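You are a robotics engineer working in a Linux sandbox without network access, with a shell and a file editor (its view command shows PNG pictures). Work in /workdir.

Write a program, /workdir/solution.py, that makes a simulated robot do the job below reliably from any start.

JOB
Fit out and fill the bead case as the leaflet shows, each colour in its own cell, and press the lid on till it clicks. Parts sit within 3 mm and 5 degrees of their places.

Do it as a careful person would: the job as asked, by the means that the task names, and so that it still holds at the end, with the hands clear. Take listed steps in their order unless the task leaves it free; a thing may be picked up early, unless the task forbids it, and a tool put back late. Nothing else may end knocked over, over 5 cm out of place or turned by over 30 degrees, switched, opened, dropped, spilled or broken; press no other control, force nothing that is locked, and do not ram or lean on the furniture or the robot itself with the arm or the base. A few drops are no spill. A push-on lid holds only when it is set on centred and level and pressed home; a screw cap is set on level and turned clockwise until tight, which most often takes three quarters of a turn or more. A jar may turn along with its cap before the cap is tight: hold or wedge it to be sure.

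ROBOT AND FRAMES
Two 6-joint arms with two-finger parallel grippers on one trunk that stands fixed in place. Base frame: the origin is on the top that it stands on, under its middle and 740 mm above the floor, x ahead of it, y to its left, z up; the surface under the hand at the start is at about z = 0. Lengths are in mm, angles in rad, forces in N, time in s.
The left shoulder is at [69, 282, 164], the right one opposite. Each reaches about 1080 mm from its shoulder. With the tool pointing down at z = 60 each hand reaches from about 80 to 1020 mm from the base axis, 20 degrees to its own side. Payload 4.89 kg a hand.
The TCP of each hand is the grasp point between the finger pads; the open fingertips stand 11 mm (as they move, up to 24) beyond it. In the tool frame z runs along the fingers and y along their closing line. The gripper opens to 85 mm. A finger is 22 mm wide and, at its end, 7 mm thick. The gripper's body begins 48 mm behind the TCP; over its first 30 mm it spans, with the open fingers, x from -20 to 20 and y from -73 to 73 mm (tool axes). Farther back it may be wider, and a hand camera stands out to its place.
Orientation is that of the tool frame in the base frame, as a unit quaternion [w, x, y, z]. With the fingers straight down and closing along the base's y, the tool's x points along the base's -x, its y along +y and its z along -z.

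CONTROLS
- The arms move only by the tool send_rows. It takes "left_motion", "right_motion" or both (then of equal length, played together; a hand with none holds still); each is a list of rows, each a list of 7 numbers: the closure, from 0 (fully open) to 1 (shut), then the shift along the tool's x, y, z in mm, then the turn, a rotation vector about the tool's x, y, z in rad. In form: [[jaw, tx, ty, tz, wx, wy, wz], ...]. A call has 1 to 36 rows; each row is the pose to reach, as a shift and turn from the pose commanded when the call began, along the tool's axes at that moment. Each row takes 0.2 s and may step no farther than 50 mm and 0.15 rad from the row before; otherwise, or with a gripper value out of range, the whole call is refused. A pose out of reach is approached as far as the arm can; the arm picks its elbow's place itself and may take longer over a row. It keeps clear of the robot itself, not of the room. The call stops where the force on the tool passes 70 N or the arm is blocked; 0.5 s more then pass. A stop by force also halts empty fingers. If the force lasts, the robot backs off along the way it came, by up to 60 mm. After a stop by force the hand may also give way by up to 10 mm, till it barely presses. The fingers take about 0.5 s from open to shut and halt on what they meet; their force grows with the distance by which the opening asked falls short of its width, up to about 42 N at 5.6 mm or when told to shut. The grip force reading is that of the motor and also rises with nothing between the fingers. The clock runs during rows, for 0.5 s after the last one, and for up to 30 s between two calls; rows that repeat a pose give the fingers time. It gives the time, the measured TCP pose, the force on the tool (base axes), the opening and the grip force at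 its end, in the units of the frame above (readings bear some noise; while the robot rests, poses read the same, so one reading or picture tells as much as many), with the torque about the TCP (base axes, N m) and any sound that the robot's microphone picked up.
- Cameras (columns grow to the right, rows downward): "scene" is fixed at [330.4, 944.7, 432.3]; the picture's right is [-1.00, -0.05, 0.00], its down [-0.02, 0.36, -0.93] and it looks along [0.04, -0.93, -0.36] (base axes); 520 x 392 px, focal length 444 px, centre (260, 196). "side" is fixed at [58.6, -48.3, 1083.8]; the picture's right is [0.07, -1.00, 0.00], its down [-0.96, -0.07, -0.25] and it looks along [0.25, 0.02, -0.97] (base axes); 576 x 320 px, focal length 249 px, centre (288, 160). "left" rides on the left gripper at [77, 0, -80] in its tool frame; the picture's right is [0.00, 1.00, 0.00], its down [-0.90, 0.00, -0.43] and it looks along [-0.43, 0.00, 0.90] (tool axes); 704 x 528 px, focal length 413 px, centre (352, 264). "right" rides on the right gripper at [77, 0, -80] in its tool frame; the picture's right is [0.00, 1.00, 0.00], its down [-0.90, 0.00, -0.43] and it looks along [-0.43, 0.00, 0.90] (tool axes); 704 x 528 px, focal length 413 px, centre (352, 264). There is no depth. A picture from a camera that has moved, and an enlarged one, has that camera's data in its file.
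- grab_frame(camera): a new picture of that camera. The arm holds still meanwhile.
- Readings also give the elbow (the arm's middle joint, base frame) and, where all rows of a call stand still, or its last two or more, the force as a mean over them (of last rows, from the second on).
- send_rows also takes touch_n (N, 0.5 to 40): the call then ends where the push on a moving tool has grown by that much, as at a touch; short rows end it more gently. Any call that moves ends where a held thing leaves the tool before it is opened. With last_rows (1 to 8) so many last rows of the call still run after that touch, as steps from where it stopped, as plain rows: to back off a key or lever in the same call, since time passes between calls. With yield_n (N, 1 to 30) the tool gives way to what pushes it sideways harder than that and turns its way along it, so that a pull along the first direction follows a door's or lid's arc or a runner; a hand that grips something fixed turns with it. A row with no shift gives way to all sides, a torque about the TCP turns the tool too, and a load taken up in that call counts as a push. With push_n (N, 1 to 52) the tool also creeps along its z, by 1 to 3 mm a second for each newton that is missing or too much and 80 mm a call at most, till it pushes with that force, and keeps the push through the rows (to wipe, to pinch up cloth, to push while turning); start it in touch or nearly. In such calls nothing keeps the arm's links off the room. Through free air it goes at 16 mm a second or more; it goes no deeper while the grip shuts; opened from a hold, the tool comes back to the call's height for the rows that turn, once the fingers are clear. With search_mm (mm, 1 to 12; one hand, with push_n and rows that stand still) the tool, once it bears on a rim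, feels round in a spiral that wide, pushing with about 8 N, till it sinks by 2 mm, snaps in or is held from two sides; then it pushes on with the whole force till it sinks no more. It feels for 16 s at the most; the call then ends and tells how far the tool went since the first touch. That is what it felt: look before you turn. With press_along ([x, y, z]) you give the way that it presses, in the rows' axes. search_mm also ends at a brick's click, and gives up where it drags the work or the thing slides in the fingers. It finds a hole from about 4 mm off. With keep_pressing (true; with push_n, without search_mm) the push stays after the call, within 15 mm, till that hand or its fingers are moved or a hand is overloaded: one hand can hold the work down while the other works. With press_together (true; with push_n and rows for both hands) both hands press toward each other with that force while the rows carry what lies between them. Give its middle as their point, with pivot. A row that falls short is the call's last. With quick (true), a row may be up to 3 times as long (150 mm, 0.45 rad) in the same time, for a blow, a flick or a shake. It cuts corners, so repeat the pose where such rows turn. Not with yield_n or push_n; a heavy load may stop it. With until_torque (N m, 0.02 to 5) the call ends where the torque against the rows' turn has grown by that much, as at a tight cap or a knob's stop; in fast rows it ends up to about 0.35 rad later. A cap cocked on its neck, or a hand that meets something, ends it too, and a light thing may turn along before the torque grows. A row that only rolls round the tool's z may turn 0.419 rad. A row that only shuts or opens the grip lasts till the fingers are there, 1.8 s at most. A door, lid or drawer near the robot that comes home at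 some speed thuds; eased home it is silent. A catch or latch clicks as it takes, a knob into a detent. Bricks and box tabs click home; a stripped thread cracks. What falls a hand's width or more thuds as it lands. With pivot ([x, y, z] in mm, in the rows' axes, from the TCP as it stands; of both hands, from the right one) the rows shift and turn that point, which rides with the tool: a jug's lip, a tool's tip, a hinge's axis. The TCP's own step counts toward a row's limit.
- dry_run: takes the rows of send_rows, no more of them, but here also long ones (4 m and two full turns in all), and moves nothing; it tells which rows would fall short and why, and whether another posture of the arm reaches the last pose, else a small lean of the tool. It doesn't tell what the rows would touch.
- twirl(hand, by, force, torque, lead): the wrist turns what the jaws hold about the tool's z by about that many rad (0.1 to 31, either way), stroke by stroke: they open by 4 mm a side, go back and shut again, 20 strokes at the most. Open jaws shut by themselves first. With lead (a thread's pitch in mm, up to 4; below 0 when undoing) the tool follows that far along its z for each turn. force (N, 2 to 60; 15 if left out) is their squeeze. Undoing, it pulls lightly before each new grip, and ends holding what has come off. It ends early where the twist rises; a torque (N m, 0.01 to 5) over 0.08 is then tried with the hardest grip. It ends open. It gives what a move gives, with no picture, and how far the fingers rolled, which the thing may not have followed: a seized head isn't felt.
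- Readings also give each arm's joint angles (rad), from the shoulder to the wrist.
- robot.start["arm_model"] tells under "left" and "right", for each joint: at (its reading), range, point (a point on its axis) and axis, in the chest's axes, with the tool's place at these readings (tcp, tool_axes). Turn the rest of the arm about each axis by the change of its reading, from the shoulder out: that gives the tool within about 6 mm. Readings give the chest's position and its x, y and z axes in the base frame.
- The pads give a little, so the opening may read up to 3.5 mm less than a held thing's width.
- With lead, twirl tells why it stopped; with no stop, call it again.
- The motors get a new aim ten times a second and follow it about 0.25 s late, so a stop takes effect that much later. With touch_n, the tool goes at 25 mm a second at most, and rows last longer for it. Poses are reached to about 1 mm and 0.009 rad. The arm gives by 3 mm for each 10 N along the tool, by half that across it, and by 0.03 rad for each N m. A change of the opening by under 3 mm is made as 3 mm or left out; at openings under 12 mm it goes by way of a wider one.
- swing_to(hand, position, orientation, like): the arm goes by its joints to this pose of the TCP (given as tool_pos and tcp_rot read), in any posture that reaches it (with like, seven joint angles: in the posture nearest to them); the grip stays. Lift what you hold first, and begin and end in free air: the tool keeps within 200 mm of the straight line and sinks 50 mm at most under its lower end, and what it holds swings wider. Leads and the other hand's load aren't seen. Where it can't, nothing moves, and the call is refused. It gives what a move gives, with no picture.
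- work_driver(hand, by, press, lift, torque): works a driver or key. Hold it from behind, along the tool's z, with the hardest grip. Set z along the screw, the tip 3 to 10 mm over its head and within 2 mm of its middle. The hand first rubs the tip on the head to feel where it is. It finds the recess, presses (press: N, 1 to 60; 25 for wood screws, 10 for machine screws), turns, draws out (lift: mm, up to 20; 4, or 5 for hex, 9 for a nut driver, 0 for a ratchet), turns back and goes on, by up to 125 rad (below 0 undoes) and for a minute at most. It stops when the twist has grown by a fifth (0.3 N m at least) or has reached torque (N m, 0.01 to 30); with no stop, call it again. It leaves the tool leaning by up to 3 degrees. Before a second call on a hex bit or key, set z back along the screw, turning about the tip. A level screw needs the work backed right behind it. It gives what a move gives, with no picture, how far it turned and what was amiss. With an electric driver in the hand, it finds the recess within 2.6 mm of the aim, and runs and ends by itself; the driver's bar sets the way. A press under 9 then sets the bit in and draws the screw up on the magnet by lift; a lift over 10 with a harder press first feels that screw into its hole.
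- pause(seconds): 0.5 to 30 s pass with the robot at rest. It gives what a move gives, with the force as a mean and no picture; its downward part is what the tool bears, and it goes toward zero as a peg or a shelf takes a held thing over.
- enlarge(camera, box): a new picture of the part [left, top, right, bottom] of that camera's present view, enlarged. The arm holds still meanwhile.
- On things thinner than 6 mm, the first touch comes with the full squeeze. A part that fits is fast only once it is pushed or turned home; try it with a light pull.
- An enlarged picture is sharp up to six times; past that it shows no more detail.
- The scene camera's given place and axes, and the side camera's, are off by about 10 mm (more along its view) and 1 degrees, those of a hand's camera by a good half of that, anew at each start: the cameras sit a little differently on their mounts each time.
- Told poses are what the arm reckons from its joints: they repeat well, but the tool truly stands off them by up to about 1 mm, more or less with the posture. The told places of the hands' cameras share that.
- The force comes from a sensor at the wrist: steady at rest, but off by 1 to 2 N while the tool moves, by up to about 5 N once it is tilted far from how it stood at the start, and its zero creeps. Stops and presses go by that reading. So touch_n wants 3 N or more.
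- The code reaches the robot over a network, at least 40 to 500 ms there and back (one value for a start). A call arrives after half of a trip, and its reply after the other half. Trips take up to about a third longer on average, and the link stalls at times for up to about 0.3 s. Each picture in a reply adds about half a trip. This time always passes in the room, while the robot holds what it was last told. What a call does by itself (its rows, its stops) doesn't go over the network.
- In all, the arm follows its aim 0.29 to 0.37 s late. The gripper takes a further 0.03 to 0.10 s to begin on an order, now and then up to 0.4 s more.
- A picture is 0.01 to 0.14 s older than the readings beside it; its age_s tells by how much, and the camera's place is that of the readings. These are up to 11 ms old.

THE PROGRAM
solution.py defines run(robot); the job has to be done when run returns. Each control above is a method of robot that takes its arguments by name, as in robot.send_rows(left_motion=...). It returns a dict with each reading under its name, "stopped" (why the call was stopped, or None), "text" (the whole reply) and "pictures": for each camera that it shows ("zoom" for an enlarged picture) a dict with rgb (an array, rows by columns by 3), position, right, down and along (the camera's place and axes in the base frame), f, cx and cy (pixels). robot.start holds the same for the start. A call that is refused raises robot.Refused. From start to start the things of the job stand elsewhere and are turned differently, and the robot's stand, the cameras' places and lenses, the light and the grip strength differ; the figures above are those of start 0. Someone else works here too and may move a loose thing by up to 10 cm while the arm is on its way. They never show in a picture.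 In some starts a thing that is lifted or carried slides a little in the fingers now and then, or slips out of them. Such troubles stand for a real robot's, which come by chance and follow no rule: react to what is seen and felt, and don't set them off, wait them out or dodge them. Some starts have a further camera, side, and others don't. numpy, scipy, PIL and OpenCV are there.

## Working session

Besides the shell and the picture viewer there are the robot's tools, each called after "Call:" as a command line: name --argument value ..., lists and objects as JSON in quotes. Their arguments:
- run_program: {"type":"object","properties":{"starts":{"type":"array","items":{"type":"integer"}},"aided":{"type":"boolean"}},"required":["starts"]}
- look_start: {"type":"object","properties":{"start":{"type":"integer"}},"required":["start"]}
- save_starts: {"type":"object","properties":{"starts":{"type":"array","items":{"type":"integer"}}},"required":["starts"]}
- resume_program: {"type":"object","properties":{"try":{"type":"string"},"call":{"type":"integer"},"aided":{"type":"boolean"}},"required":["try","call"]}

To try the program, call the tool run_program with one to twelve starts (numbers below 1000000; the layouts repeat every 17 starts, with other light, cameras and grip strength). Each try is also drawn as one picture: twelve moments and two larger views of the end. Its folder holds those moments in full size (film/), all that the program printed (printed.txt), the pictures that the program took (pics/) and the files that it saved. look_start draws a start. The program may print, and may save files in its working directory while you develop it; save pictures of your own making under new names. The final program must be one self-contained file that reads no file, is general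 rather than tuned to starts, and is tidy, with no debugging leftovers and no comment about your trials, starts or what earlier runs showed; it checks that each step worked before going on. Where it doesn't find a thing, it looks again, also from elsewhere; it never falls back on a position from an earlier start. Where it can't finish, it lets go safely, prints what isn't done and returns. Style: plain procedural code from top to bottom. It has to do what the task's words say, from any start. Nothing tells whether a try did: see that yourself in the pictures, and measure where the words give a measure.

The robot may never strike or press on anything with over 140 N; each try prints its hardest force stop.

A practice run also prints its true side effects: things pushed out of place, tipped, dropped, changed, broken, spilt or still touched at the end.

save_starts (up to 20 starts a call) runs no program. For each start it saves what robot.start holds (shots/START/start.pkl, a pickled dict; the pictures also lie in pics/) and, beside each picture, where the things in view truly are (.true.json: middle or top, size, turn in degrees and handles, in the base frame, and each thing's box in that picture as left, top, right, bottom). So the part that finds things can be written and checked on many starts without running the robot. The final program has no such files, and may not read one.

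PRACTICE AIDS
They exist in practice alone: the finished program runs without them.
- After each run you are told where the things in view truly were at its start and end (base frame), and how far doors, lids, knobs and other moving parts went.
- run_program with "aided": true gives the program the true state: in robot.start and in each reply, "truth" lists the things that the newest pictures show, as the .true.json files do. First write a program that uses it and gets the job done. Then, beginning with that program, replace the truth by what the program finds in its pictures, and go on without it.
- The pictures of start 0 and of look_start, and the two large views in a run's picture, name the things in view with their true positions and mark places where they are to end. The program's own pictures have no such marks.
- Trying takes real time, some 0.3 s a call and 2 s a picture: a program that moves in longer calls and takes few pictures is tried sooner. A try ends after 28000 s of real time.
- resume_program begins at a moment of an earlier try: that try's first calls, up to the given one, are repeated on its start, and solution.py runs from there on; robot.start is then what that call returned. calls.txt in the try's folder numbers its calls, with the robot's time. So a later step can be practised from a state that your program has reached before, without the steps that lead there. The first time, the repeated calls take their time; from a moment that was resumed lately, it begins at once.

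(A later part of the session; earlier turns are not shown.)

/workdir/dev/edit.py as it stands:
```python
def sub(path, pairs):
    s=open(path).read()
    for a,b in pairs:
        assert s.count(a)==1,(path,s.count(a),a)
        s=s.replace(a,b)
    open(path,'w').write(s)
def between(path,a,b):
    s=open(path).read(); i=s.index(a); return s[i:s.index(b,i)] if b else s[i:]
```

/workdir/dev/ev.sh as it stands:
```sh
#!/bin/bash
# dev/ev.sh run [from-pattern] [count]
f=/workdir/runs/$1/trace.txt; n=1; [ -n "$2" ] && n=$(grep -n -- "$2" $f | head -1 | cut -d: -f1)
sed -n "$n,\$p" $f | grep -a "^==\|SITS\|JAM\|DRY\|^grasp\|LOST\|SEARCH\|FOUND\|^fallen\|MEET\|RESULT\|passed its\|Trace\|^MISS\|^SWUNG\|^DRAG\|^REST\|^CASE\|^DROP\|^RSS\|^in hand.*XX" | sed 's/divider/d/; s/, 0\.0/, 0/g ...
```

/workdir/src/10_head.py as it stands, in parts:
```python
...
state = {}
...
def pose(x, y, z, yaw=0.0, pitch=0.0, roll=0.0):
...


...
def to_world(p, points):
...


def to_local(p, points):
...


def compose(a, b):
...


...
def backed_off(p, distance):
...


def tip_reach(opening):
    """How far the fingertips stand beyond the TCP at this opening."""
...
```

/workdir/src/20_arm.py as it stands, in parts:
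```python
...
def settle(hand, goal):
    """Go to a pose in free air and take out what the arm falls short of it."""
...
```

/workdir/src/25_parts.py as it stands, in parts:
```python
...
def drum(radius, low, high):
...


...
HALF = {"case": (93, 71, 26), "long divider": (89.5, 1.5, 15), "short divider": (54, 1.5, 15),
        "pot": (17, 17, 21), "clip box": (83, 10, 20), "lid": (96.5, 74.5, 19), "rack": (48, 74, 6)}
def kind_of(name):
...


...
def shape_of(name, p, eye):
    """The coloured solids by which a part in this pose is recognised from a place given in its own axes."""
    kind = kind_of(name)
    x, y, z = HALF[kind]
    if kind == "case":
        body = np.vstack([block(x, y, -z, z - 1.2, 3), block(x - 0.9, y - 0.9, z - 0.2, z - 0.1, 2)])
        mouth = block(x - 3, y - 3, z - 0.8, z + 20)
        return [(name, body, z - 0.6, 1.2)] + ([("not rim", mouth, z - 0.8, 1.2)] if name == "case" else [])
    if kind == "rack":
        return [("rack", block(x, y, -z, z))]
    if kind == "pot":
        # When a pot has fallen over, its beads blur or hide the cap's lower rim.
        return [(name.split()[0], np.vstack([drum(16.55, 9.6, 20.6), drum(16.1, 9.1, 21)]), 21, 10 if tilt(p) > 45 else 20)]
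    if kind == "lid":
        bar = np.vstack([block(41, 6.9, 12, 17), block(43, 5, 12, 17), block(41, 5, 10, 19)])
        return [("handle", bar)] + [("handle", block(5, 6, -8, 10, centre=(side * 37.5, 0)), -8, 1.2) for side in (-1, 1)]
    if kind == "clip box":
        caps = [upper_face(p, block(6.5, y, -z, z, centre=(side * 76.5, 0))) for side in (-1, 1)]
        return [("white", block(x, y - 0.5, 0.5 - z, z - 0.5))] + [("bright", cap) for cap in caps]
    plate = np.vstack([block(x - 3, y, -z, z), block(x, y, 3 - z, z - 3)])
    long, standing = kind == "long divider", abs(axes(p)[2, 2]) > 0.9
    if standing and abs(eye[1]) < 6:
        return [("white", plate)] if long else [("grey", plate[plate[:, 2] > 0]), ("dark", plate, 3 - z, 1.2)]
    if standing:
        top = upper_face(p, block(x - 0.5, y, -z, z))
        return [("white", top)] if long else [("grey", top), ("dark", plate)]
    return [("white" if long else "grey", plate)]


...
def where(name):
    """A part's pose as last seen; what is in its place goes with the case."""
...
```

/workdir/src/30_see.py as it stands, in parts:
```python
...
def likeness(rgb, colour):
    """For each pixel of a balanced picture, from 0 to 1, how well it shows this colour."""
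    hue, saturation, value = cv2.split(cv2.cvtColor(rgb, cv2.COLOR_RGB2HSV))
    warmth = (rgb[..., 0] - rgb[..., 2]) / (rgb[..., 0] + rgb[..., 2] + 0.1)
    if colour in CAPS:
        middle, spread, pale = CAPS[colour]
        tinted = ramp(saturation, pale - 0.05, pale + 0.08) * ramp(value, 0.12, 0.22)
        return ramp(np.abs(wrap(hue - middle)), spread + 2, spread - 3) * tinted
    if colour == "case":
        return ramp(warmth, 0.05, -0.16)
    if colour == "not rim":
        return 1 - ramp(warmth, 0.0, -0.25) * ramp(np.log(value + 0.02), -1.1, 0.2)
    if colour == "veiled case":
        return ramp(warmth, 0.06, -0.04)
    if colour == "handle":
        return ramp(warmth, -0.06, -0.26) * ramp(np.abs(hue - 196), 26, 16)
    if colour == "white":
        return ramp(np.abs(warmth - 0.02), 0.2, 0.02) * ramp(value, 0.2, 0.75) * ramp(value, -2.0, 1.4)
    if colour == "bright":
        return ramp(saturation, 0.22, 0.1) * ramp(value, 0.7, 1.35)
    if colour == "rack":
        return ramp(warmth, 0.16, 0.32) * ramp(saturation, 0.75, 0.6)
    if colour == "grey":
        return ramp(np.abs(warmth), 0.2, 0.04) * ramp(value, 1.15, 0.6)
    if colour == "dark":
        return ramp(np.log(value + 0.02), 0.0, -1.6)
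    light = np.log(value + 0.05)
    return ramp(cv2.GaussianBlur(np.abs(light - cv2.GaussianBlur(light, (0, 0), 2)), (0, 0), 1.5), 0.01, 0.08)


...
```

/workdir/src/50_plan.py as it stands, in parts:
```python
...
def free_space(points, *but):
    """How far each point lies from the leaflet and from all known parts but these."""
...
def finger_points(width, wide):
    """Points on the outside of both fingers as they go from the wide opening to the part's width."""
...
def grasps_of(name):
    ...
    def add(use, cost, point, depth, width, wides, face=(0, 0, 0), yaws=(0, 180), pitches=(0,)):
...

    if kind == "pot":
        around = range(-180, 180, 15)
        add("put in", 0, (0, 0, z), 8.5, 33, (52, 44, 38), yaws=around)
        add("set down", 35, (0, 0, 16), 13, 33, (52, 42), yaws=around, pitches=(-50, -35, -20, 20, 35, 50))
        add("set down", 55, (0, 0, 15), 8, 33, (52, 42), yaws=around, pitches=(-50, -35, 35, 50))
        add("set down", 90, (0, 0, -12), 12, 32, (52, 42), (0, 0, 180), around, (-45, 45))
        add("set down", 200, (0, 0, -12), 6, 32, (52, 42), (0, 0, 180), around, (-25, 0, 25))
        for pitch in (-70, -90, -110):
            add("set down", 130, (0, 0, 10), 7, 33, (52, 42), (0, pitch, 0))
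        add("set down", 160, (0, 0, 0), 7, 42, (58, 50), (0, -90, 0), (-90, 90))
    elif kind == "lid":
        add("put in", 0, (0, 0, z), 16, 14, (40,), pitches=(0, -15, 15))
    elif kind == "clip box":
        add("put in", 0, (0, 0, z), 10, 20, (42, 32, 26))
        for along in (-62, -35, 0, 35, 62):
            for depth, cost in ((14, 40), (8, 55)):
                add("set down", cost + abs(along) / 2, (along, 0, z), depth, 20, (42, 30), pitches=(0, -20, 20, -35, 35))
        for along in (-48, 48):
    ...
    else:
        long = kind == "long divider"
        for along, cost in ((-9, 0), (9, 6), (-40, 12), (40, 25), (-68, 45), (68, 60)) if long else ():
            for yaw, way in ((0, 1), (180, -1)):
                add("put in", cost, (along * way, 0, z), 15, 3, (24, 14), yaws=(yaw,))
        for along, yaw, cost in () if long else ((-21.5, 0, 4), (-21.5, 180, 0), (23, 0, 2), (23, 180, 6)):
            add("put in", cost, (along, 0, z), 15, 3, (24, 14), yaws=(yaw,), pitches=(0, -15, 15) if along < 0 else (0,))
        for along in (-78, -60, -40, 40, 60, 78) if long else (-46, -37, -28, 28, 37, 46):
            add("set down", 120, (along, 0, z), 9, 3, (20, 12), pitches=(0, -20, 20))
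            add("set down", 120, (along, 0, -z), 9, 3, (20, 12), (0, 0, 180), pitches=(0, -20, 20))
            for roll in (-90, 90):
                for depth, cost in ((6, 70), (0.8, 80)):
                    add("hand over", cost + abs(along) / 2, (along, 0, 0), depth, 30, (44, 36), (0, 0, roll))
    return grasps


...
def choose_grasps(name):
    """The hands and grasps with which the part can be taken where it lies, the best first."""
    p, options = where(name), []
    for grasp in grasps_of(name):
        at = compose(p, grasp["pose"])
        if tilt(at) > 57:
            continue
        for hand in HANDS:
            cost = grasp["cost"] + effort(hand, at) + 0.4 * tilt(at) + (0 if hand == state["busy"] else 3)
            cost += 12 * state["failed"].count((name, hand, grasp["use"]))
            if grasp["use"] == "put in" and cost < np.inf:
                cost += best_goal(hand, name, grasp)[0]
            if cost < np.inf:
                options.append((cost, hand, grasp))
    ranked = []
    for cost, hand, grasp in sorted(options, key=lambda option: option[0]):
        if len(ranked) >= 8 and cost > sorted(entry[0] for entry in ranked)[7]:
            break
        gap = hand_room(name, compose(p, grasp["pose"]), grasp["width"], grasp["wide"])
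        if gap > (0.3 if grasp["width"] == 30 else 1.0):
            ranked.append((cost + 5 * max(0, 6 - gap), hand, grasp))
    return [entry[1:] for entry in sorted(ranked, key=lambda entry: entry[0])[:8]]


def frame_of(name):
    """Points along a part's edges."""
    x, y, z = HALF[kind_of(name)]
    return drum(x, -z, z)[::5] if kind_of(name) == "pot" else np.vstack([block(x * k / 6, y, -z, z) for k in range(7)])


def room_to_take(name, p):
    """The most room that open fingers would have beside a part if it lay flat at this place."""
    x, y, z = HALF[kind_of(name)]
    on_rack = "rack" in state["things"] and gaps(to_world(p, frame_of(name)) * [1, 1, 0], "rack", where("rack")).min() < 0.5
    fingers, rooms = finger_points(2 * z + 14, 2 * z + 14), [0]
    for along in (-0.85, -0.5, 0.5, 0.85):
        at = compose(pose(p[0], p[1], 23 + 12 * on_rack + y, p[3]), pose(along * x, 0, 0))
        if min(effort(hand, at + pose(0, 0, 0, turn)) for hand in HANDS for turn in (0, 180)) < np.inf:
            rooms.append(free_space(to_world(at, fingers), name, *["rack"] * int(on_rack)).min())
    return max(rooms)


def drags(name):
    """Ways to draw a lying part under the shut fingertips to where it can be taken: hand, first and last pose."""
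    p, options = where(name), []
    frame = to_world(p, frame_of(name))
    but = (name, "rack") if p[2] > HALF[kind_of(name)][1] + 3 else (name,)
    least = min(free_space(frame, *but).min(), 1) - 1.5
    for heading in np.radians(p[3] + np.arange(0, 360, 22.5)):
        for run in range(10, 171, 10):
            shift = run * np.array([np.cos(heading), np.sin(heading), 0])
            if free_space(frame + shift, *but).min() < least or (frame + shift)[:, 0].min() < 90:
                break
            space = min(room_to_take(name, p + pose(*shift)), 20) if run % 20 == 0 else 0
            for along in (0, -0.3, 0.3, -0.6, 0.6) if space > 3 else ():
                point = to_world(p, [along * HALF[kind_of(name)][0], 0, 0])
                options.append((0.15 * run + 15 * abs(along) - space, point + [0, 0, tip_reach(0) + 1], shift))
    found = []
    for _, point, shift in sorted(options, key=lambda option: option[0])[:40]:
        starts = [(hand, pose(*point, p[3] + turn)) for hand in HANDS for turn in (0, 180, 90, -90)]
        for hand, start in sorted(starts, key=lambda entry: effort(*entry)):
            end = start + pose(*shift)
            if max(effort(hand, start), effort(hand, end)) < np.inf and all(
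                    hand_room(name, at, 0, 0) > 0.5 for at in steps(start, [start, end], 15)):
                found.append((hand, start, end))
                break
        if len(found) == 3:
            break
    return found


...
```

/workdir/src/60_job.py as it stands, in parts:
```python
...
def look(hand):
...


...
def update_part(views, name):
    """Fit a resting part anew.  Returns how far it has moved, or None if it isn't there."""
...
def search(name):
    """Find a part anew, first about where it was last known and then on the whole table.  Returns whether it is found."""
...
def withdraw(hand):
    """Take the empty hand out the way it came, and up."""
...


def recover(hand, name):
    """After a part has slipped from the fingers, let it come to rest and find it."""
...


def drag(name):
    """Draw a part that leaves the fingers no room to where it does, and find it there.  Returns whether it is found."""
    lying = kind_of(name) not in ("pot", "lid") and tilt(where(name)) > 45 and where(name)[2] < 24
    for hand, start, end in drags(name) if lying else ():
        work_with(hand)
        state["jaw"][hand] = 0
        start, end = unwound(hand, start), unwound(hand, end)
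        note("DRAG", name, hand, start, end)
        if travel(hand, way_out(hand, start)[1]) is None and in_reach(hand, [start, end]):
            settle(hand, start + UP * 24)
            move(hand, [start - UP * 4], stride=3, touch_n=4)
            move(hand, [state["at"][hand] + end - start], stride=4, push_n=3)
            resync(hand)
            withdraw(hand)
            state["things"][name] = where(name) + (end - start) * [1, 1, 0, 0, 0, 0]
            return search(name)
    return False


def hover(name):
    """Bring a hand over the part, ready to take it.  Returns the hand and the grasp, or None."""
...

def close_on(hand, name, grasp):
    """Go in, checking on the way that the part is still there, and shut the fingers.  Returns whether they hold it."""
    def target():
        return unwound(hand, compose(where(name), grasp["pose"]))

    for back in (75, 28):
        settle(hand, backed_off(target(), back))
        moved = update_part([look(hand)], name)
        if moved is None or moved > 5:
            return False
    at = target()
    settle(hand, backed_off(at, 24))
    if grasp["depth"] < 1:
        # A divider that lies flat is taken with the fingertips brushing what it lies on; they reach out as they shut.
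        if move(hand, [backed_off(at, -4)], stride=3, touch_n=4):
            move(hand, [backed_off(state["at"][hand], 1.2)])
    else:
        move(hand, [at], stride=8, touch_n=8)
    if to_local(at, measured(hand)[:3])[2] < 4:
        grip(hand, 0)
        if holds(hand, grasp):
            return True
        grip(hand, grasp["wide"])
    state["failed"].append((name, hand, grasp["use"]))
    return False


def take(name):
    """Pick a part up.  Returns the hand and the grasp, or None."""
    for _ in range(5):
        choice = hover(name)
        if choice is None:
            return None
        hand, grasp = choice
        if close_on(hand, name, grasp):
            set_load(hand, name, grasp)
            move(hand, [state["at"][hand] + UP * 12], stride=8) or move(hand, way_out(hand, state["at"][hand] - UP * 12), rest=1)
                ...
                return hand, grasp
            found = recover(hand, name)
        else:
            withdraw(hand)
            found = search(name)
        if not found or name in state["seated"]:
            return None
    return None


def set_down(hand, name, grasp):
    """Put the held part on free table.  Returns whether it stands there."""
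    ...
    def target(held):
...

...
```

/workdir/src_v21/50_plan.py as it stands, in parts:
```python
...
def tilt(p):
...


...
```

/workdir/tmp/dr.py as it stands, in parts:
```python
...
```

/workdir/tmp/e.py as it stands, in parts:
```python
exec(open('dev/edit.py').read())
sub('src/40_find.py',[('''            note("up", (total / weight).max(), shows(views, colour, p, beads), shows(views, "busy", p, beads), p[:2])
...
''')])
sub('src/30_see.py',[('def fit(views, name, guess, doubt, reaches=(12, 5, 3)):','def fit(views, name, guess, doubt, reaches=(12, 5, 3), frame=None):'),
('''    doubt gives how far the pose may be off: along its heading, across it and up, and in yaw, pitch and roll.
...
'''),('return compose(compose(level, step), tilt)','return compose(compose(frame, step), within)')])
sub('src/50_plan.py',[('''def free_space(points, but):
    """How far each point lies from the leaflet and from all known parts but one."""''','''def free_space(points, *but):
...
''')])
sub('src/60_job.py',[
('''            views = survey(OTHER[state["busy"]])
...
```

```bash
cd /workdir && cp -r src src_v22 && cat > tmp/e1.py <<'E'
exec(open('dev/edit.py').read())
sub('src/25_parts.py',[('''        # When a pot has fallen over, its beads blur or hide the cap's lower rim.
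        return [(name.split()[0], np.vstack([drum(16.55, 9.6, 20.6), drum(16.1, 9.1, 21)]), 21, 10 if tilt(p) > 45 else 20)]
''','''        colour, cap = name.split()[0], np.vstack([drum(16.55, 9.6, 20.6), drum(16.1, 9.1, 21)])
        # When a pot has fallen over, its beads blur or hide the cap's lower rim.
        return [("shaded " + colour, cap, 21, 10) if tilt(p) > 45 else (colour, cap)]
''')])
sub('src/30_see.py',[('''    hue, saturation, value = cv2.split(''','''    if colour.startswith("shaded "):
        # An upright face is lit by way of the table, and so looks warmer.
        return np.maximum(*[likeness(rgb * np.float32(light), colour.split()[1]) for light in (1, (0.9, 1, 1.15))])
    hue, saturation, value = cv2.split(''')])
sub('src/50_plan.py',[('''        for pitch in (-70, -90, -110):
            add("set down", 130, (0, 0, 10), 7, 33, (52, 42), (0, pitch, 0))
''','''        for pitch in (-50, -70, -90, -110, -130):
            for turn in (0, -18, 18):
                add("set down", 130 + abs(turn), (0, 0, 10), 7, 33, (52, 42), (turn, pitch, 0))
'''),
('''            add("set down", 120, (along, 0, z), 9, 3, (20, 12), pitches=(0, -20, 20))
            add("set down", 120, (along, 0, -z), 9, 3, (20, 12), (0, 0, 180), pitches=(0, -20, 20))
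''','''            for edge, roll in ((z, 0), (-z, 180)):
                add("set down", 120, (along, 0, edge), 9, 3, (20, 12), (0, 0, roll), pitches=(0, -20, 20))
                # A divider that leans on something is drawn upright as the fingers shut.
                for lean in (-40, -20, 20, 40):
                    add("set down", 150 + abs(lean), (along, 0, edge), 7, 3, (18,), (0, 0, roll + lean))
'''),
('''        if gap > (0.3 if grasp["width"] == 30 else 1.0):''','''        if gap > (1.0 if grasp["use"] == "put in" else 0.3):'''),
('''    fingers, rooms = finger_points(2 * z + 14, 2 * z + 14), [0]
    for along in (-0.85, -0.5, 0.5, 0.85):
        at = compose(pose(p[0], p[1], 23 + 12 * on_rack + y, p[3]), pose(along * x, 0, 0))
''','''    in_case = (np.abs(to_local(where("case"), p[:3])[:2]) < HALF["case"][:2]).all()
    fingers, rooms = finger_points(2 * z + 14, 2 * z + 14), [0]
    for along in (-0.85, -0.5, 0.5, 0.85):
        at = compose(pose(p[0], p[1], 23 + (p[2] + 2 if in_case else 12 * on_rack + y), p[3]), pose(along * x, 0, 0))
'''),
('''    frame = to_world(p, frame_of(name))
    but = (name, "rack") if p[2] > HALF[kind_of(name)][1] + 3 else (name,)
    least = min(free_space(frame, *but).min(), 1) - 1.5
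    for heading in np.radians(p[3] + np.arange(0, 360, 22.5)):
        for run in range(10, 171, 10):
            shift = run * np.array([np.cos(heading), np.sin(heading), 0])
            if free_space(frame + shift, *but).min() < least or (frame + shift)[:, 0].min() < 90:
                break
            space = min(room_to_take(name, p + pose(*shift)), 20) if run % 20 == 0 else 0
            for along in (0, -0.3, 0.3, -0.6, 0.6) if space > 3 else ():
                point = to_world(p, [along * HALF[kind_of(name)][0], 0, 0])
                options.append((0.15 * run + 15 * abs(along) - space, point + [0, 0, tip_reach(0) + 1], shift))
''','''    x, y, z = HALF[kind_of(name)]
    core = to_world(p, frame_of(name) * [1 - 2 / x, 1, 1 - 2 / z]) + [0, 0, 2]
    but = (name, "rack") if p[2] > y + 3 else (name,)
    for heading in np.radians(p[3] + np.arange(0, 360, 22.5)):
        shifts = np.arange(4, 171, 2)[:, None] * [np.cos(heading), np.sin(heading), 0]
        swept = core + shifts[:, None]
        clear = np.cumprod((free_space(swept, *but).min(axis=1) > 0) & (swept[..., 0].min(axis=1) > 90)) > 0
        for shift in shifts[clear][8::10]:
            space = min(room_to_take(name, p + pose(*shift)), 20)
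            for along in (0, -0.3, 0.3, -0.6, 0.6) if space > 3 else ():
                point = to_world(p, [along * x, 0, 0]) + [0, 0, tip_reach(0) + y - 0.5]
                options.append((0.15 * np.linalg.norm(shift) + 15 * abs(along) - space, point, shift))
''')])
sub('src/60_job.py',[(''' and tilt(where(name)) > 45 and where(name)[2] < 24''',''' and abs(tilt(where(name)) - 90) < 45'''),
('''def close_on(hand, name, grasp):
    """Go in, checking on the way that the part is still there, and shut the fingers.  Returns whether they hold it."""''',
'''def close_on(hand, name, grasp, sure):
    """Go in, checking on the way that the part is still there, and shut the fingers.  Returns whether they hold it."""'''),
('''    for back in (75, 28):
        settle(hand, backed_off(target(), back))
        moved = update_part([look(hand)], name)
''','''    for back in (75, 28):
        settle(hand, backed_off(target(), back))
        moved = 0 if sure else update_part([look(hand)], name)
'''),
('''    for _ in range(5):
        choice = hover(name)
        if choice is None:
            return None
        hand, grasp = choice
        if close_on(hand, name, grasp):
''','''    sure = False
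    for _ in range(5):
        choice, before = hover(name), where(name)
        if choice is None:
            return None
        hand, grasp = choice
        if close_on(hand, name, grasp, sure):
'''),
('''        if not found or name in state["seated"]:
            return None
    return None
''','''        if not found or name in state["seated"]:
            return None
        # If the part is just where it was, the single close view has misled.
        sure = not sure and np.linalg.norm(where(name)[:3] - before[:3]) < 3
    return None
''')])
E
python tmp/e1.py && python tmp/g1.py | grep -v "^  " ; python tmp/dr.py | grep -v "^\[[0-9 ]" | cut -c1-220; (python dev/potbench.py all > tmp/pb_out.txt 2>&1 &)
```

```text
long divider 2 180 reachable 140
[('left', 'set down', array([ 78.  ,  -5.76,  30.82, 180.  ,  -0.  , -20.  ])), ('left', 'set down', array([78.  , -5.76, 30.82,  0.  , -0.  , 20.  ]))] 1.7591826915740967
[('left', array([364.94, 158.74,  51.58, 290.1 ,   0.  ,   0.  ]), array([378.68, 121.17,  51.58, 290.1 ,   0.  ,   0.  ]))] 0.6512396335601807
short divider 2 72 reachable 66
[] 0.8585796356201172
[('left', array([293.7, 112.6,  62.3,  -1. ,   0. ,   0. ]), array([293.35,  92.6 ,  62.3 ,  -1.  ,   0.  ,   0.  ]))] 0.19326448440551758
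teal pot 148 reachable 34
[('left', 'set down', array([ -12.37,   -0.  ,   -0.38,    0.  ,   50.  , -180.  ])), ('left', 'set down', array([ -7.92,  -0.  , -19.92,  -0.  ,  45.  , 180.  ]))] 0.39783811569213867
[] 1.5006554126739502
(503, 12) {'rack': [389.0, 201.0, 93.0], 'short divider 1': [383.0, 200.0, -87.0], 'short divider 2': [354.0, 199.0, -87.0], 'short divider 3': [321.0, 197.0, -87.0], 'long divider 1': [405.0, 154.0, 94.0]}
[] 0.6259129047393799
left [405.4 153.5  38.1   4.    0.    0. ] [ 37.93 -12.69   0.     0.     0.     0.  ]
left [405.4 153.5  38.1   4.    0.    0. ] [39.9   2.79  0.    0.    0.    0.  ]
left [405.4 153.5  38.1   4.    0.    0. ] [35.8  17.85  0.    0.    0.    0.  ]
0.7365491390228271 3.0266234196112407
(509, 30) {'rack': [380.0, 202.0, 100.0], 'short divider 1': [382.0, 203.0, -80.0], 'short divider 2': [342.0, 195.0, -80.0], 'short divider 3': [314.0, 190.0, -80.0], 'yellow pot': [472.0, 47.0, 0.0], 'purple pot': [497
[] 0.27134180068969727
left [471.9 214.1  26.3   9.9   0.    0. ] [-6.88 39.4   0.    0.    0.    0.  ]
left [471.9 214.1  26.3   9.9   0.    0. ] [-10.32  59.11   0.     0.     0.     0.  ]
left [476.52 187.65  26.3    9.9    0.     0.  ] [-6.88 39.4   0.    0.    0.    0.  ]
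0.22529196739196777 0
```

```bash
cd /workdir && cat > tmp/e2.py <<'E'
exec(open('dev/edit.py').read())
sub('src/60_job.py',[('''            found = recover(hand, name)
        else:
            withdraw(hand)
            found = search(name)
        if not found or name in state["seated"]:
            return None
        # If the part is just where it was, the single close view has misled.
        sure = not sure and np.linalg.norm(where(name)[:3] - before[:3]) < 3
''','''            found, sure = recover(hand, name), False
        else:
            withdraw(hand)
            found = search(name)
            # If the part is just where it was, the single close view has misled.
            sure = found and not sure and np.linalg.norm(where(name)[:3] - before[:3]) < 3
        if not found or name in state["seated"]:
            return None
''')])
E
python tmp/e2.py; cat dev/build.sh; dev/build.sh; python -c "import ast;ast.parse(open('solution.py').read())"; sleep 200; cat tmp/pb_out.txt | grep -c "ok "; grep BAD tmp/pb_out.txt; wc -l tmp/pb_out.txt
```

```text
#!/bin/bash
cd /workdir; cat src/[1-8]*.py src/dev_trace.py "$@" > solution.py; python -m pyflakes solution.py 2>/dev/null | head; python -m py_compile solution.py
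40
004 BAD 018_start6 teal 4 [155, 249, 17] 88 0.92 4.4 90 5s
012 BAD 020_start18 pink 4 [197, 428, 21] 180 0.57 5.1 180 8s
42 tmp/pb_out.txt
```

Call:
run_program --starts '[34,35,37,38,44,45]' --aided true

```text
start 34: the program ran to its end; ended at 1077 s after 659 calls; force stops 0; side effects: none; picture: runs/023_start34/film.png
truly, at the start (base frame, mm): bead case middle [312.0, 92.0, 26.0], turned -90.0 degrees; long divider middle [466.0, 330.0, 19.0], turned -84.0 degrees; long divider middle [433.0, 327.0, 19.0], turned -84.0 degrees; short divider middle [334.0, 315.0, 19.0], turned -84.0 degrees; short divider middle [367.0, 319.0, 19.0], turned -84.0 degrees; short divider middle [400.0, 323.0, 19.0], turned -84.0 degrees; bead pot middle [243.0, -83.0, 21.0], turned -36.0 degrees; bead pot middle [438.0, 51.0, 21.0], turned -8.0 degrees; bead pot middle [113.0, 104.0, 21.0], turned -166.0 degrees; bead pot middle [125.0, -151.0, 21.0], turned 176.0 degrees; bead pot middle [208.0, 402.0, 21.0], turned 128.0 degrees; bead pot middle [163.0, -10.0, 21.0], turned -161.0 degrees; bead pot middle [464.0, -30.0, 21.0], turned 177.0 degrees; bead pot middle [160.0, 319.0, 21.0], turned -61.0 degrees; clip box middle [164.0, 248.0, 20.0], turned -15.0 degrees; case lid middle [393.0, -203.0, 19.0], turned -77.0 degrees
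truly, at the end (base frame, mm): bead case middle [312.0, 91.0, 26.0], turned -90.0 degrees; long divider middle [330.0, 90.0, 19.0], turned -90.0 degrees; long divider middle [279.0, 90.0, 19.0], turned -90.0 degrees; short divider middle [326.0, 45.0, 19.0], turned 0.0 degrees; short divider middle [326.0, 90.0, 19.0], turned 0.0 degrees; short divider middle [327.0, 135.0, 19.0], turned 0.0 degrees; bead pot middle [355.0, 158.0, 25.0], turned -100.0 degrees; bead pot middle [355.0, 113.0, 25.0], turned -66.0 degrees; bead pot middle [355.0, 68.0, 25.0], turned 132.0 degrees; bead pot middle [356.0, 21.0, 25.0], turned -124.0 degrees; bead pot middle [305.0, 159.0, 25.0], turned 58.0 degrees; bead pot middle [305.0, 113.0, 25.0], turned 140.0 degrees; bead pot middle [304.0, 68.0, 25.0], turned 105.0 degrees; bead pot middle [304.0, 22.0, 25.0], turned -122.0 degrees; clip box middle [258.0, 92.0, 24.0], turned -90.0 degrees; case lid middle [313.0, 91.0, 63.0], turned -90.0 degrees
The case is filled and its lid is on.

start 35: the program ran to its end; ended at 1145 s after 693 calls; force stops 0; side effects: none; picture: runs/023_start35/film.png
truly, at the start (base frame, mm): bead case middle [370.0, 51.0, 26.0], turned -84.0 degrees; long divider middle [451.0, 260.0, 19.0], turned -105.0 degrees; long divider middle [419.0, 268.0, 19.0], turned -105.0 degrees; short divider middle [323.0, 294.0, 19.0], turned -105.0 degrees; short divider middle [355.0, 286.0, 19.0], turned -105.0 degrees; short divider middle [387.0, 277.0, 19.0], turned -105.0 degrees; bead pot middle [161.0, -278.0, 21.0], turned -66.0 degrees; bead pot middle [494.0, -28.0, 21.0], turned 143.0 degrees; bead pot middle [359.0, 391.0, 21.0], turned -81.0 degrees; bead pot middle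 [229.0, -288.0, 21.0], turned -134.0 degrees; bead pot middle [249.0, 62.0, 21.0], turned 125.0 degrees; bead pot middle [226.0, -56.0, 21.0], turned 163.0 degrees; bead pot middle [234.0, 261.0, 21.0], turned 98.0 degrees; bead pot middle [227.0, 368.0, 21.0], turned 18.0 degrees; clip box middle [134.0, 207.0, 20.0], turned -52.0 degrees; case lid middle [418.0, -183.0, 19.0], turned -100.0 degrees
truly, at the end (base frame, mm): bead case middle [371.0, 50.0, 26.0], turned -84.0 degrees; long divider middle [388.0, 52.0, 19.0], turned -84.0 degrees; long divider middle [338.0, 46.0, 19.0], turned -84.0 degrees; short divider middle [390.0, 7.0, 19.0], turned 6.0 degrees; short divider middle [385.0, 51.0, 19.0], turned 6.0 degrees; short divider middle [379.0, 97.0, 19.0], turned 6.0 degrees; bead pot middle [407.0, 123.0, 25.0], turned 17.0 degrees; bead pot middle [410.0, 77.0, 25.0], turned 74.0 degrees; bead pot middle [416.0, 32.0, 25.0], turned -139.0 degrees; bead pot middle [422.0, -13.0, 25.0], turned -72.0 degrees; bead pot middle [356.0, 117.0, 25.0], turned 63.0 degrees; bead pot middle [361.0, 71.0, 25.0], turned 110.0 degrees; bead pot middle [366.0, 26.0, 25.0], turned 40.0 degrees; bead pot middle [370.0, -18.0, 25.0], turned -50.0 degrees; clip box middle [318.0, 43.0, 24.0], turned -84.0 degrees; case lid middle [371.0, 50.0, 63.0], turned -84.0 degrees
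The case is filled and its lid is on.

start 37: the program ran to its end; ended at 1096 s after 764 calls; force stops 0; side effects: none; picture: runs/023_start37/film.png
truly, at the start (base frame, mm): bead case middle [347.0, -24.0, 26.0], turned 83.0 degrees; long divider middle [439.0, 236.0, 19.0], turned -114.0 degrees; long divider middle [409.0, 250.0, 19.0], turned -114.0 degrees; short divider middle [319.0, 290.0, 19.0], turned -114.0 degrees; short divider middle [349.0, 277.0, 19.0], turned -114.0 degrees; short divider middle [379.0, 263.0, 19.0], turned -114.0 degrees; bead pot middle [470.0, -123.0, 21.0], turned 92.0 degrees; bead pot middle [131.0, 47.0, 21.0], turned 26.0 degrees; bead pot middle [147.0, 303.0, 21.0], turned 97.0 degrees; bead pot middle [473.0, -11.0, 21.0], turned 91.0 degrees; bead pot middle [136.0, 135.0, 21.0], turned -152.0 degrees; bead pot middle [216.0, -308.0, 21.0], turned 152.0 degrees; bead pot middle [204.0, 28.0, 21.0], turned 81.0 degrees; bead pot middle [208.0, 279.0, 21.0], turned 2.0 degrees; clip box middle [150.0, -95.0, 20.0], turned 75.0 degrees; case lid middle [388.0, -324.0, 19.0], turned -90.0 degrees
truly, at the end (base frame, mm): bead case middle [348.0, -25.0, 26.0], turned 83.0 degrees; long divider middle [331.0, -23.0, 19.0], turned 83.0 degrees; long divider middle [381.0, -30.0, 19.0], turned -97.0 degrees; short divider middle [341.0, 21.0, 19.0], turned 173.0 degrees; short divider middle [335.0, -24.0, 19.0], turned 173.0 degrees; short divider middle [329.0, -69.0, 19.0], turned 172.0 degrees; bead pot middle [295.0, -85.0, 25.0], turned 140.0 degrees; bead pot middle [301.0, -42.0, 25.0], turned 77.0 degrees; bead pot middle [307.0, 1.0, 25.0], turned 27.0 degrees; bead pot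 middle [314.0, 47.0, 25.0], turned 26.0 degrees; bead pot middle [347.0, -93.0, 25.0], turned 141.0 degrees; bead pot middle [352.0, -48.0, 25.0], turned -172.0 degrees; bead pot middle [359.0, -3.0, 25.0], turned 134.0 degrees; bead pot middle [365.0, 40.0, 25.0], turned -64.0 degrees; clip box middle [402.0, -32.0, 24.0], turned 83.0 degrees; case lid middle [347.0, -25.0, 63.0], turned -97.0 degrees
The case is filled and its lid is on.

start 38: the program ran to its end; ended at 1464 s after 1051 calls; force stops 0; side effects: none; picture: runs/023_start38/film.png
truly, at the start (base frame, mm): bead case middle [333.0, 83.0, 26.0], turned -90.0 degrees; long divider middle [464.0, 296.0, 19.0], turned -93.0 degrees; long divider middle [431.0, 297.0, 19.0], turned -93.0 degrees; short divider middle [332.0, 302.0, 19.0], turned -93.0 degrees; short divider middle [365.0, 301.0, 19.0], turned -93.0 degrees; short divider middle [398.0, 299.0, 19.0], turned -93.0 degrees; bead pot middle [137.0, -170.0, 21.0], turned 153.0 degrees; bead pot middle [175.0, -6.0, 21.0], turned 62.0 degrees; bead pot middle [213.0, 344.0, 21.0], turned 119.0 degrees; bead pot middle [104.0, -83.0, 21.0], turned -30.0 degrees; bead pot middle [200.0, 193.0, 21.0], turned 140.0 degrees; bead pot middle [227.0, -146.0, 21.0], turned -106.0 degrees; bead pot middle [454.0, 128.0, 21.0], turned 114.0 degrees; bead pot middle [490.0, 443.0, 21.0], turned 132.0 degrees; clip box middle [109.0, 119.0, 20.0], turned 90.0 degrees; case lid middle [408.0, -131.0, 19.0], turned -91.0 degrees
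truly, at the end (base frame, mm): bead case middle [333.0, 82.0, 26.0], turned -90.0 degrees; long divider middle [350.0, 82.0, 19.0], turned -90.0 degrees; long divider middle [299.0, 82.0, 19.0], turned -90.0 degrees; short divider middle [346.0, 37.0, 19.0], turned 0.0 degrees; short divider middle [346.0, 82.0, 19.0], turned 0.0 degrees; short divider middle [346.0, 127.0, 19.0], turned 0.0 degrees; bead pot middle [376.0, 149.0, 25.0], turned -147.0 degrees; bead pot middle [375.0, 105.0, 25.0], turned 54.0 degrees; bead pot middle [376.0, 59.0, 25.0], turned 44.0 degrees; bead pot middle [375.0, 14.0, 25.0], turned 33.0 degrees; bead pot middle [326.0, 151.0, 25.0], turned 72.0 degrees; bead pot middle [325.0, 105.0, 25.0], turned -34.0 degrees; bead pot middle [325.0, 59.0, 25.0], turned 56.0 degrees; bead pot middle [490.0, 443.0, 21.0], turned 132.0 degrees; clip box middle [109.0, 119.0, 20.0], turned 90.0 degrees; case lid middle [408.0, -131.0, 19.0], turned -91.0 degrees
Not in place: pink pot, clip box, lid

start 44: the program ran to its end; ended at 1168 s after 828 calls; force stops 0; side effects: none; picture: runs/023_start44/film.png
truly, at the start (base frame, mm): bead case middle [330.0, 27.0, 26.0], turned -178.0 degrees; long divider middle [479.0, 225.0, 19.0], turned -90.0 degrees; long divider middle [446.0, 225.0, 19.0], turned -90.0 degrees; short divider middle [347.0, 225.0, 19.0], turned -90.0 degrees; short divider middle [380.0, 225.0, 19.0], turned -90.0 degrees; short divider middle [413.0, 225.0, 19.0], turned -90.0 degrees; bead pot middle [341.0, -219.0, 21.0], turned -173.0 degrees; bead pot middle [344.0, -124.0, 21.0], turned -49.0 degrees; bead pot middle [171.0, 107.0, 21.0], turned -7.0 degrees; bead pot middle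 [279.0, -120.0, 21.0], turned -175.0 degrees; bead pot middle [284.0, 330.0, 21.0], turned -108.0 degrees; bead pot middle [214.0, -161.0, 21.0], turned 179.0 degrees; bead pot middle [412.0, 136.0, 21.0], turned 92.0 degrees; bead pot middle [172.0, 228.0, 21.0], turned 140.0 degrees; clip box middle [104.0, -101.0, 20.0], turned 100.0 degrees; case lid middle [487.0, -291.0, 19.0], turned 67.0 degrees
truly, at the end (base frame, mm): bead case middle [328.0, 26.0, 26.0], turned -178.0 degrees; long divider middle [329.0, 8.0, 19.0], turned -178.0 degrees; long divider middle [327.0, 59.0, 19.0], turned 2.0 degrees; short divider middle [284.0, 10.0, 19.0], turned -88.0 degrees; short divider middle [329.0, 12.0, 19.0], turned -88.0 degrees; short divider middle [374.0, 13.0, 19.0], turned -88.0 degrees; bead pot middle [397.0, -15.0, 25.0], turned 160.0 degrees; bead pot middle [352.0, -16.0, 25.0], turned -77.0 degrees; bead pot middle [308.0, -19.0, 25.0], turned 25.0 degrees; bead pot middle [262.0, -19.0, 25.0], turned 148.0 degrees; bead pot middle [395.0, 35.0, 25.0], turned -77.0 degrees; bead pot middle [351.0, 35.0, 25.0], turned 149.0 degrees; bead pot middle [305.0, 32.0, 25.0], turned 152.0 degrees; bead pot middle [260.0, 31.0, 25.0], turned 172.0 degrees; clip box middle [325.0, 79.0, 24.0], turned -178.0 degrees; case lid middle [328.0, 25.0, 63.0], turned 2.0 degrees
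The case is filled and its lid is on.

start 45: the program ran to its end; ended at 879 s after 576 calls; force stops 0; side effects: none; picture: runs/023_start45/film.png
truly, at the start (base frame, mm): bead case middle [313.0, -1.0, 26.0], turned -86.0 degrees; long divider middle [456.0, 204.0, 19.0], turned -87.0 degrees; long divider middle [423.0, 202.0, 19.0], turned -87.0 degrees; short divider middle [324.0, 198.0, 19.0], turned -87.0 degrees; short divider middle [357.0, 200.0, 19.0], turned -87.0 degrees; short divider middle [390.0, 201.0, 19.0], turned -87.0 degrees; bead pot middle [182.0, 40.0, 21.0], turned 126.0 degrees; bead pot middle [448.0, -68.0, 21.0], turned 40.0 degrees; bead pot middle [173.0, 150.0, 21.0], turned 114.0 degrees; bead pot middle [232.0, -301.0, 21.0], turned 77.0 degrees; bead pot middle [136.0, -32.0, 21.0], turned -117.0 degrees; bead pot middle [404.0, -178.0, 21.0], turned -100.0 degrees; bead pot middle [470.0, 368.0, 21.0], turned -145.0 degrees; bead pot middle [299.0, 306.0, 21.0], turned -161.0 degrees; clip box middle [152.0, -158.0, 20.0], turned 162.0 degrees; case lid middle [468.0, -361.0, 19.0], turned 172.0 degrees
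truly, at the end (base frame, mm): bead case middle [314.0, -4.0, 26.0], turned -87.0 degrees; long divider middle [332.0, -3.0, 19.0], turned -87.0 degrees; long divider middle [281.0, -6.0, 19.0], turned -87.0 degrees; short divider middle [330.0, -48.0, 19.0], turned 3.0 degrees; short divider middle [328.0, -3.0, 19.0], turned 3.0 degrees; short divider middle [325.0, 42.0, 19.0], turned 3.0 degrees; bead pot middle [353.0, 66.0, 25.0], turned 70.0 degrees; bead pot middle [357.0, 22.0, 25.0], turned -14.0 degrees; bead pot middle [359.0, -24.0, 25.0], turned 59.0 degrees; bead pot middle [362.0, -69.0, 25.0], turned 142.0 degrees; bead pot middle [303.0, 64.0, 25.0], turned -44.0 degrees; bead pot middle [304.0, 18.0, 25.0], turned -36.0 degrees; bead pot middle [307.0, -27.0, 25.0], turned 159.0 degrees; bead pot middle [311.0, -73.0, 25.0], turned 143.0 degrees; clip box middle [260.0, -9.0, 24.0], turned -86.0 degrees; case lid middle [314.0, -4.0, 63.0], turned -86.0 degrees
The case is filled and its lid is on.
```

```bash
cd /workdir && ls runs/023_start38; grep -a "^found\|^leaflet" runs/023_start38/trace.txt | tail -12; W=140 dev/ev.sh 023_start38 "== pink pot" 24; grep -c "ok " tmp/pb_out.txt; grep BAD tmp/pb_out.txt; for s in 34 35 37 44 45; do echo $s; dev/ev.sh 023_start$s "" 400 | grep -a "JAM\|LOST\|SEARCH\|DRY" | cut -c1-100; done
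```

```text
cal.pkl
calls.txt
film
film.png
log.pkl
pics
printed.txt
solution.py
trace.txt
found short divider 2 [363.8, 298.5, 19.0, -92.8, -0.0, 0.0]
found short divider 3 [396.6, 297.0, 19.0, -93.0, -0.0, 0.0]
found red pot [136.1, -171.2, 21.0, 1.3, -0.0, 0.0]
found orange pot [174.0, -6.6, 21.0, 0.2, -0.0, 0.0]
found yellow pot [212.1, 341.9, 21.0, 0.1, -0.0, 0.0]
found green pot [103.7, -83.9, 21.0, -0.2, -0.0, 0.0]
found teal pot [198.6, 191.7, 21.0, -6.0, -0.0, 0.0]
found blue pot [225.8, -146.8, 21.0, 3.0, -0.0, 0.0]
found purple pot [452.8, 127.4, 21.0, -2.4, -0.0, 0.0]
found pink pot None
found clip box [107.6, 117.2, 20.0, 90.1, -0.0, 0.0]
found lid [406.6, -131.5, 19.0, 89.0, -0.0, 0.0]
== pink pot
SEARCH pink pot None
fallen pink pot 0.42 [490.0, 442.3, 21.0, 0.2, -2.6, 1.2]
fallen pink pot 0.44 [490.1, 442.8, 20.6, 0, -2.5, 1.4]
fallen pink pot 0.4 [489.6, 442.3, 21.2, 0.1, -1.3, 0.1]
== pink pot
SEARCH pink pot None
fallen pink pot 0.44 [489.6, 442.5, 20.8, -0.2, -1.8, 1.6]
fallen pink pot 0.42 [489.5, 442.8, 20.4, -0.3, -1.3, 1.5]
fallen pink pot 0.44 [489.4, 442.7, 21.0, 0.2, -1.4, 2.2]
== pink pot
SEARCH pink pot None
fallen pink pot 0.4 [489.5, 441.7, 21.2, -0.3, -1.9, -0.5]
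fallen pink pot 0.4 [489.3, 442.1, 21.1, -0.3, -1.5, 0.8]
fallen pink pot 0.44 [489.7, 442.5, 20.9, 0.4, -2.7, 1.7]
== pink pot
SEARCH pink pot None
fallen pink pot 0.4 [489.5, 441.9, 21.9, 0.3, -2.1, 0.8]
fallen pink pot 0.4 [489.5, 442.1, 21.2, -0.2, -2.1, 0.4]
fallen pink pot 0.4 [489.3, 442.2, 21.1, 0.1, -1.0, 0.1]
RSS 331 CPU 118.83
74
004 BAD 018_start6 teal 4 [155, 249, 17] 88 0.92 4.4 90 5s
012 BAD 020_start18 pink 4 [197, 428, 21] 180 0.57 5.1 180 8s
34
SEARCH teal pot [208.0, 402.8, 21.0, 0, 0, 0]
35
LOST short d 3 [316.8, 271.4, 117.7, -105.0, 0.1, -0.3]
SEARCH short d 3 [322.6, 293.7, 93.9, -105.0, 0.1, -0.3]
37
JAM long d 1 False
SEARCH long d 1 [340.0, 120.0, 38.4, 0, 0, 0]
SEARCH yellow pot [147.1, 302.4, 21.0, 0, 0, 0]
JAM lid True
SEARCH lid [340.0, -260.0, 25.4, 0, 0, 0]
44
SEARCH long d 1 [360.0, 320.0, 14.9, 30.0, 0, 0]
JAM long d 1 True
SEARCH long d 1 [280.0, 140.0, 14.6, 0, 0, 0]
JAM long d 1 True
SEARCH long d 1 [280.0, 140.0, 14.9, 0, 0, 0]
SEARCH blue pot [213.2, -161.3, 21.0, 4.0, 0, 0]
45
```

View /workdir/runs/023_start38/film.png

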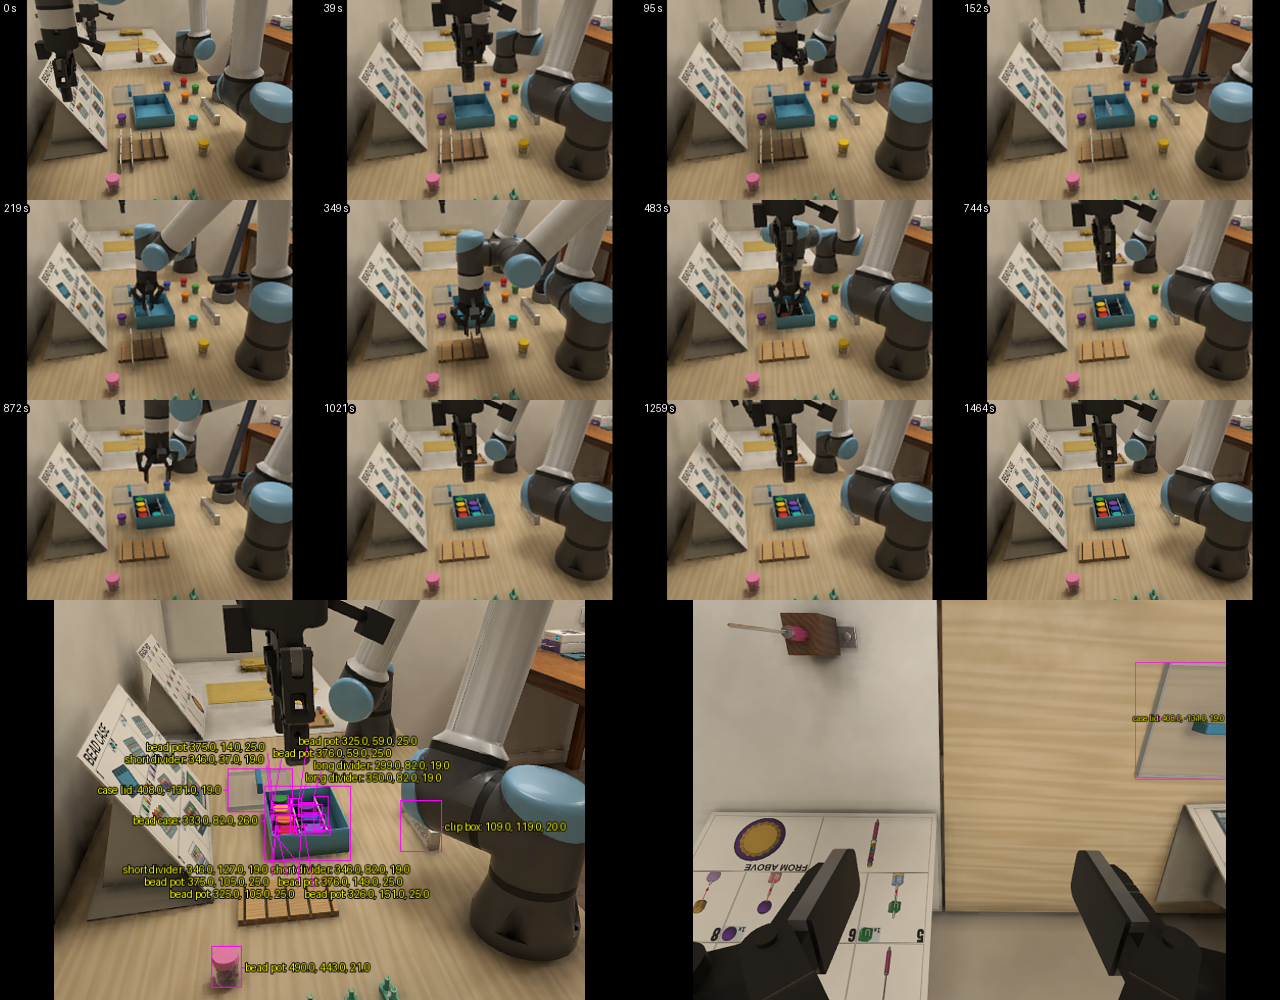

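```bash
cd /workdir && for s in 44 37; do awk '/== long divider 1/{p=1} /== long divider 2/{p=0} p' runs/023_start$s/trace.txt | grep -a "^grasp\|^in hand\|JAM\|FOUND\|REST\|^lowered\|SWUNG\|SITS\|^case\|MEET" | sed 's/divider/d/; s/, 0\.0/, 0/g; s/, -0\.0/, 0/g' | cut -c1-150; echo; done; awk '/== lid/{p=1} p' runs/023_start37/trace.txt | grep -a "^grasp\|^in hand\|JAM\|FOUND\|REST\|^lowered\|SWUNG\|SITS\|^case\|MEET" | cut -c1-150
```

```text
grasp long d 1 left set down 20 [478.2, 301.7, 48.8, -90.0, 0, 0]
REST long d 1 [360.0, 320.0, 15.0, 30.0, 0, 0] [427.5, 359.0, 44.8, -150.0, 0, 0]
FOUND long d 1 [360.2, 321.1, 15.0, 30.1, 0, 0] | true [-0.2, 0, 0] yaw -0.1 tilt 0
grasp long d 1 left put in 24 [352.4, 316.6, 38.8, 30.1, 0, 0]
in hand [-0.1, -0.1, -4.7] [-0.0, -2.2, 0] 0.9 | true [0.6, 0.5, 0.6] yaw -0.4 tilt 0
JAM long d 1 True
REST long d 1 [280.0, 140.0, 15.0, 0, 0, 0] [271.0, 140.0, 38.8, 0, 0, 0]
case [0.1, 0, 0, 0, 0, 0] 0.69
case [-0.0, -0.1, 0, 0, 0, 0] 0.66
FOUND long d 1 [281.6, 140.2, 15.0, 0, 0, 0] | true [-0.6, -0.2, 0] yaw 0.0 tilt 0
grasp long d 1 left put in 24 [272.6, 140.2, 38.8, 0, 0, 0]
in hand [0.3, -0.3, -4.5] [-0.1, -1.9, 0] 0.85 | true [1.4, 0, 0.6] yaw 0.5 tilt 0
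JAM long d 1 True
REST long d 1 [280.0, 140.0, 15.0, 0, 0, 0] [271.0, 140.0, 38.8, 0, 0, 0]
case [0.1, 0.3, 0, 0, 0, 0] 0.73
case [-0.0, -0.2, 0, 0, 0, 0] 0.67
FOUND long d 1 [281.1, 139.9, 15.0, 0.3, 0, 0] | true [-0.1, 0.1, 0] yaw -0.3 tilt 0
grasp long d 1 left put in 24 [272.1, 139.9, 38.8, 0.3, 0, 0]
in hand [-1.0, 0.1, -5.0] [-0.0, -2.3, 0] 0.88 | true [-0.0, 0.7, 0.6] yaw 0.3 tilt 0
case [-0.1, 0, 0, 0, 0, 0] 0.97
lowered -0.13
case [1.4, -0.3, 0, 0.1, 0, 0] 0.88
SITS long d 1 [-0.8, 0.3, -0.4, 0.1, 0, 0] 0.89 | true [-0.4, -0.4, 0] yaw 0.0 tilt 0

grasp long d 1 left put in 24 [440.9, 241.3, 42.8, -114.2, 0, 0]
in hand [-2.0, -0.4, 1.6] [0.1, -0.5, 0] 0.94 | true [2.6, -0.1, -0.4] yaw -0.2 tilt 0
case [0.0, 0.3, 0, 0, 0, 0] 0.92
lowered 24.76
JAM long d 1 False
REST long d 1 [340.0, 120.0, 15.0, 0, 0, 0] [349.0, 120.0, 38.8, -180.0, 0, 0]
case [0.4, 1.2, 0, -0.1, 0, 0] 0.69
case [-0.0, 0.2, 0, 0.1, 0, 0] 0.61
FOUND long d 1 [342.2, 118.9, 15.0, -179.6, 0, 0] | true [-0.8, -1.1, 0] yaw -0.4 tilt 0
grasp long d 1 left put in 24 [333.2, 118.8, 38.8, 0.4, 0, 0]
in hand [1.5, -0.4, 1.5] [0.2, -0.2, 0] 0.96 | true [-1.0, -0.2, 0.9] yaw -0.1 tilt 0
case [-0.4, -0.2, 0, 0, 0, 0] 0.91
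lowered -1.04
case [0.4, -0.4, 0, -0.3, 0, 0] 0.88
SITS long d 1 [-1.4, -0.4, 0.3, 0, 0, 0] 0.9 | true [-0.1, -0.3, 0] yaw 0.0 tilt 0

grasp lid right put in 40 [386.3, -325.4, 46.0, 89.8, -0.0, 0.0]
in hand [1.5, 1.8, -8.3] [0.4, -2.3, 0.0] 0.61 | true [1.4, 0.3, -6.1] yaw -0.4 tilt 0
JAM lid True
REST lid [340.0, -260.0, 19.0, 0.0, -0.0, 0.0] [340.0, -260.0, 46.0, 0.0, -0.0, 0.0]
FOUND lid [339.6, -261.3, 19.0, 0.3, -0.0, 0.0] | true [2.4, 1.3, 0.0] yaw -0.3 tilt 0
grasp lid right put in 40 [339.6, -261.3, 46.0, 0.3, -0.0, 0.0]
in hand [0.1, 1.9, -1.7] [0.8, -3.3, 0.0] 0.75 | true [1.8, 0.3, -0.0] yaw -0.1 tilt 0
case [-0.2, 0.3, 0.0, 0.0, 0.0, 0.0] 0.95
SITS lid [-0.4, 0.1, 0.0, -0.6, -0.0, 0.0] 0.82 | true [-0.1, 0.5, 0.0] yaw 0.0 tilt 0
```

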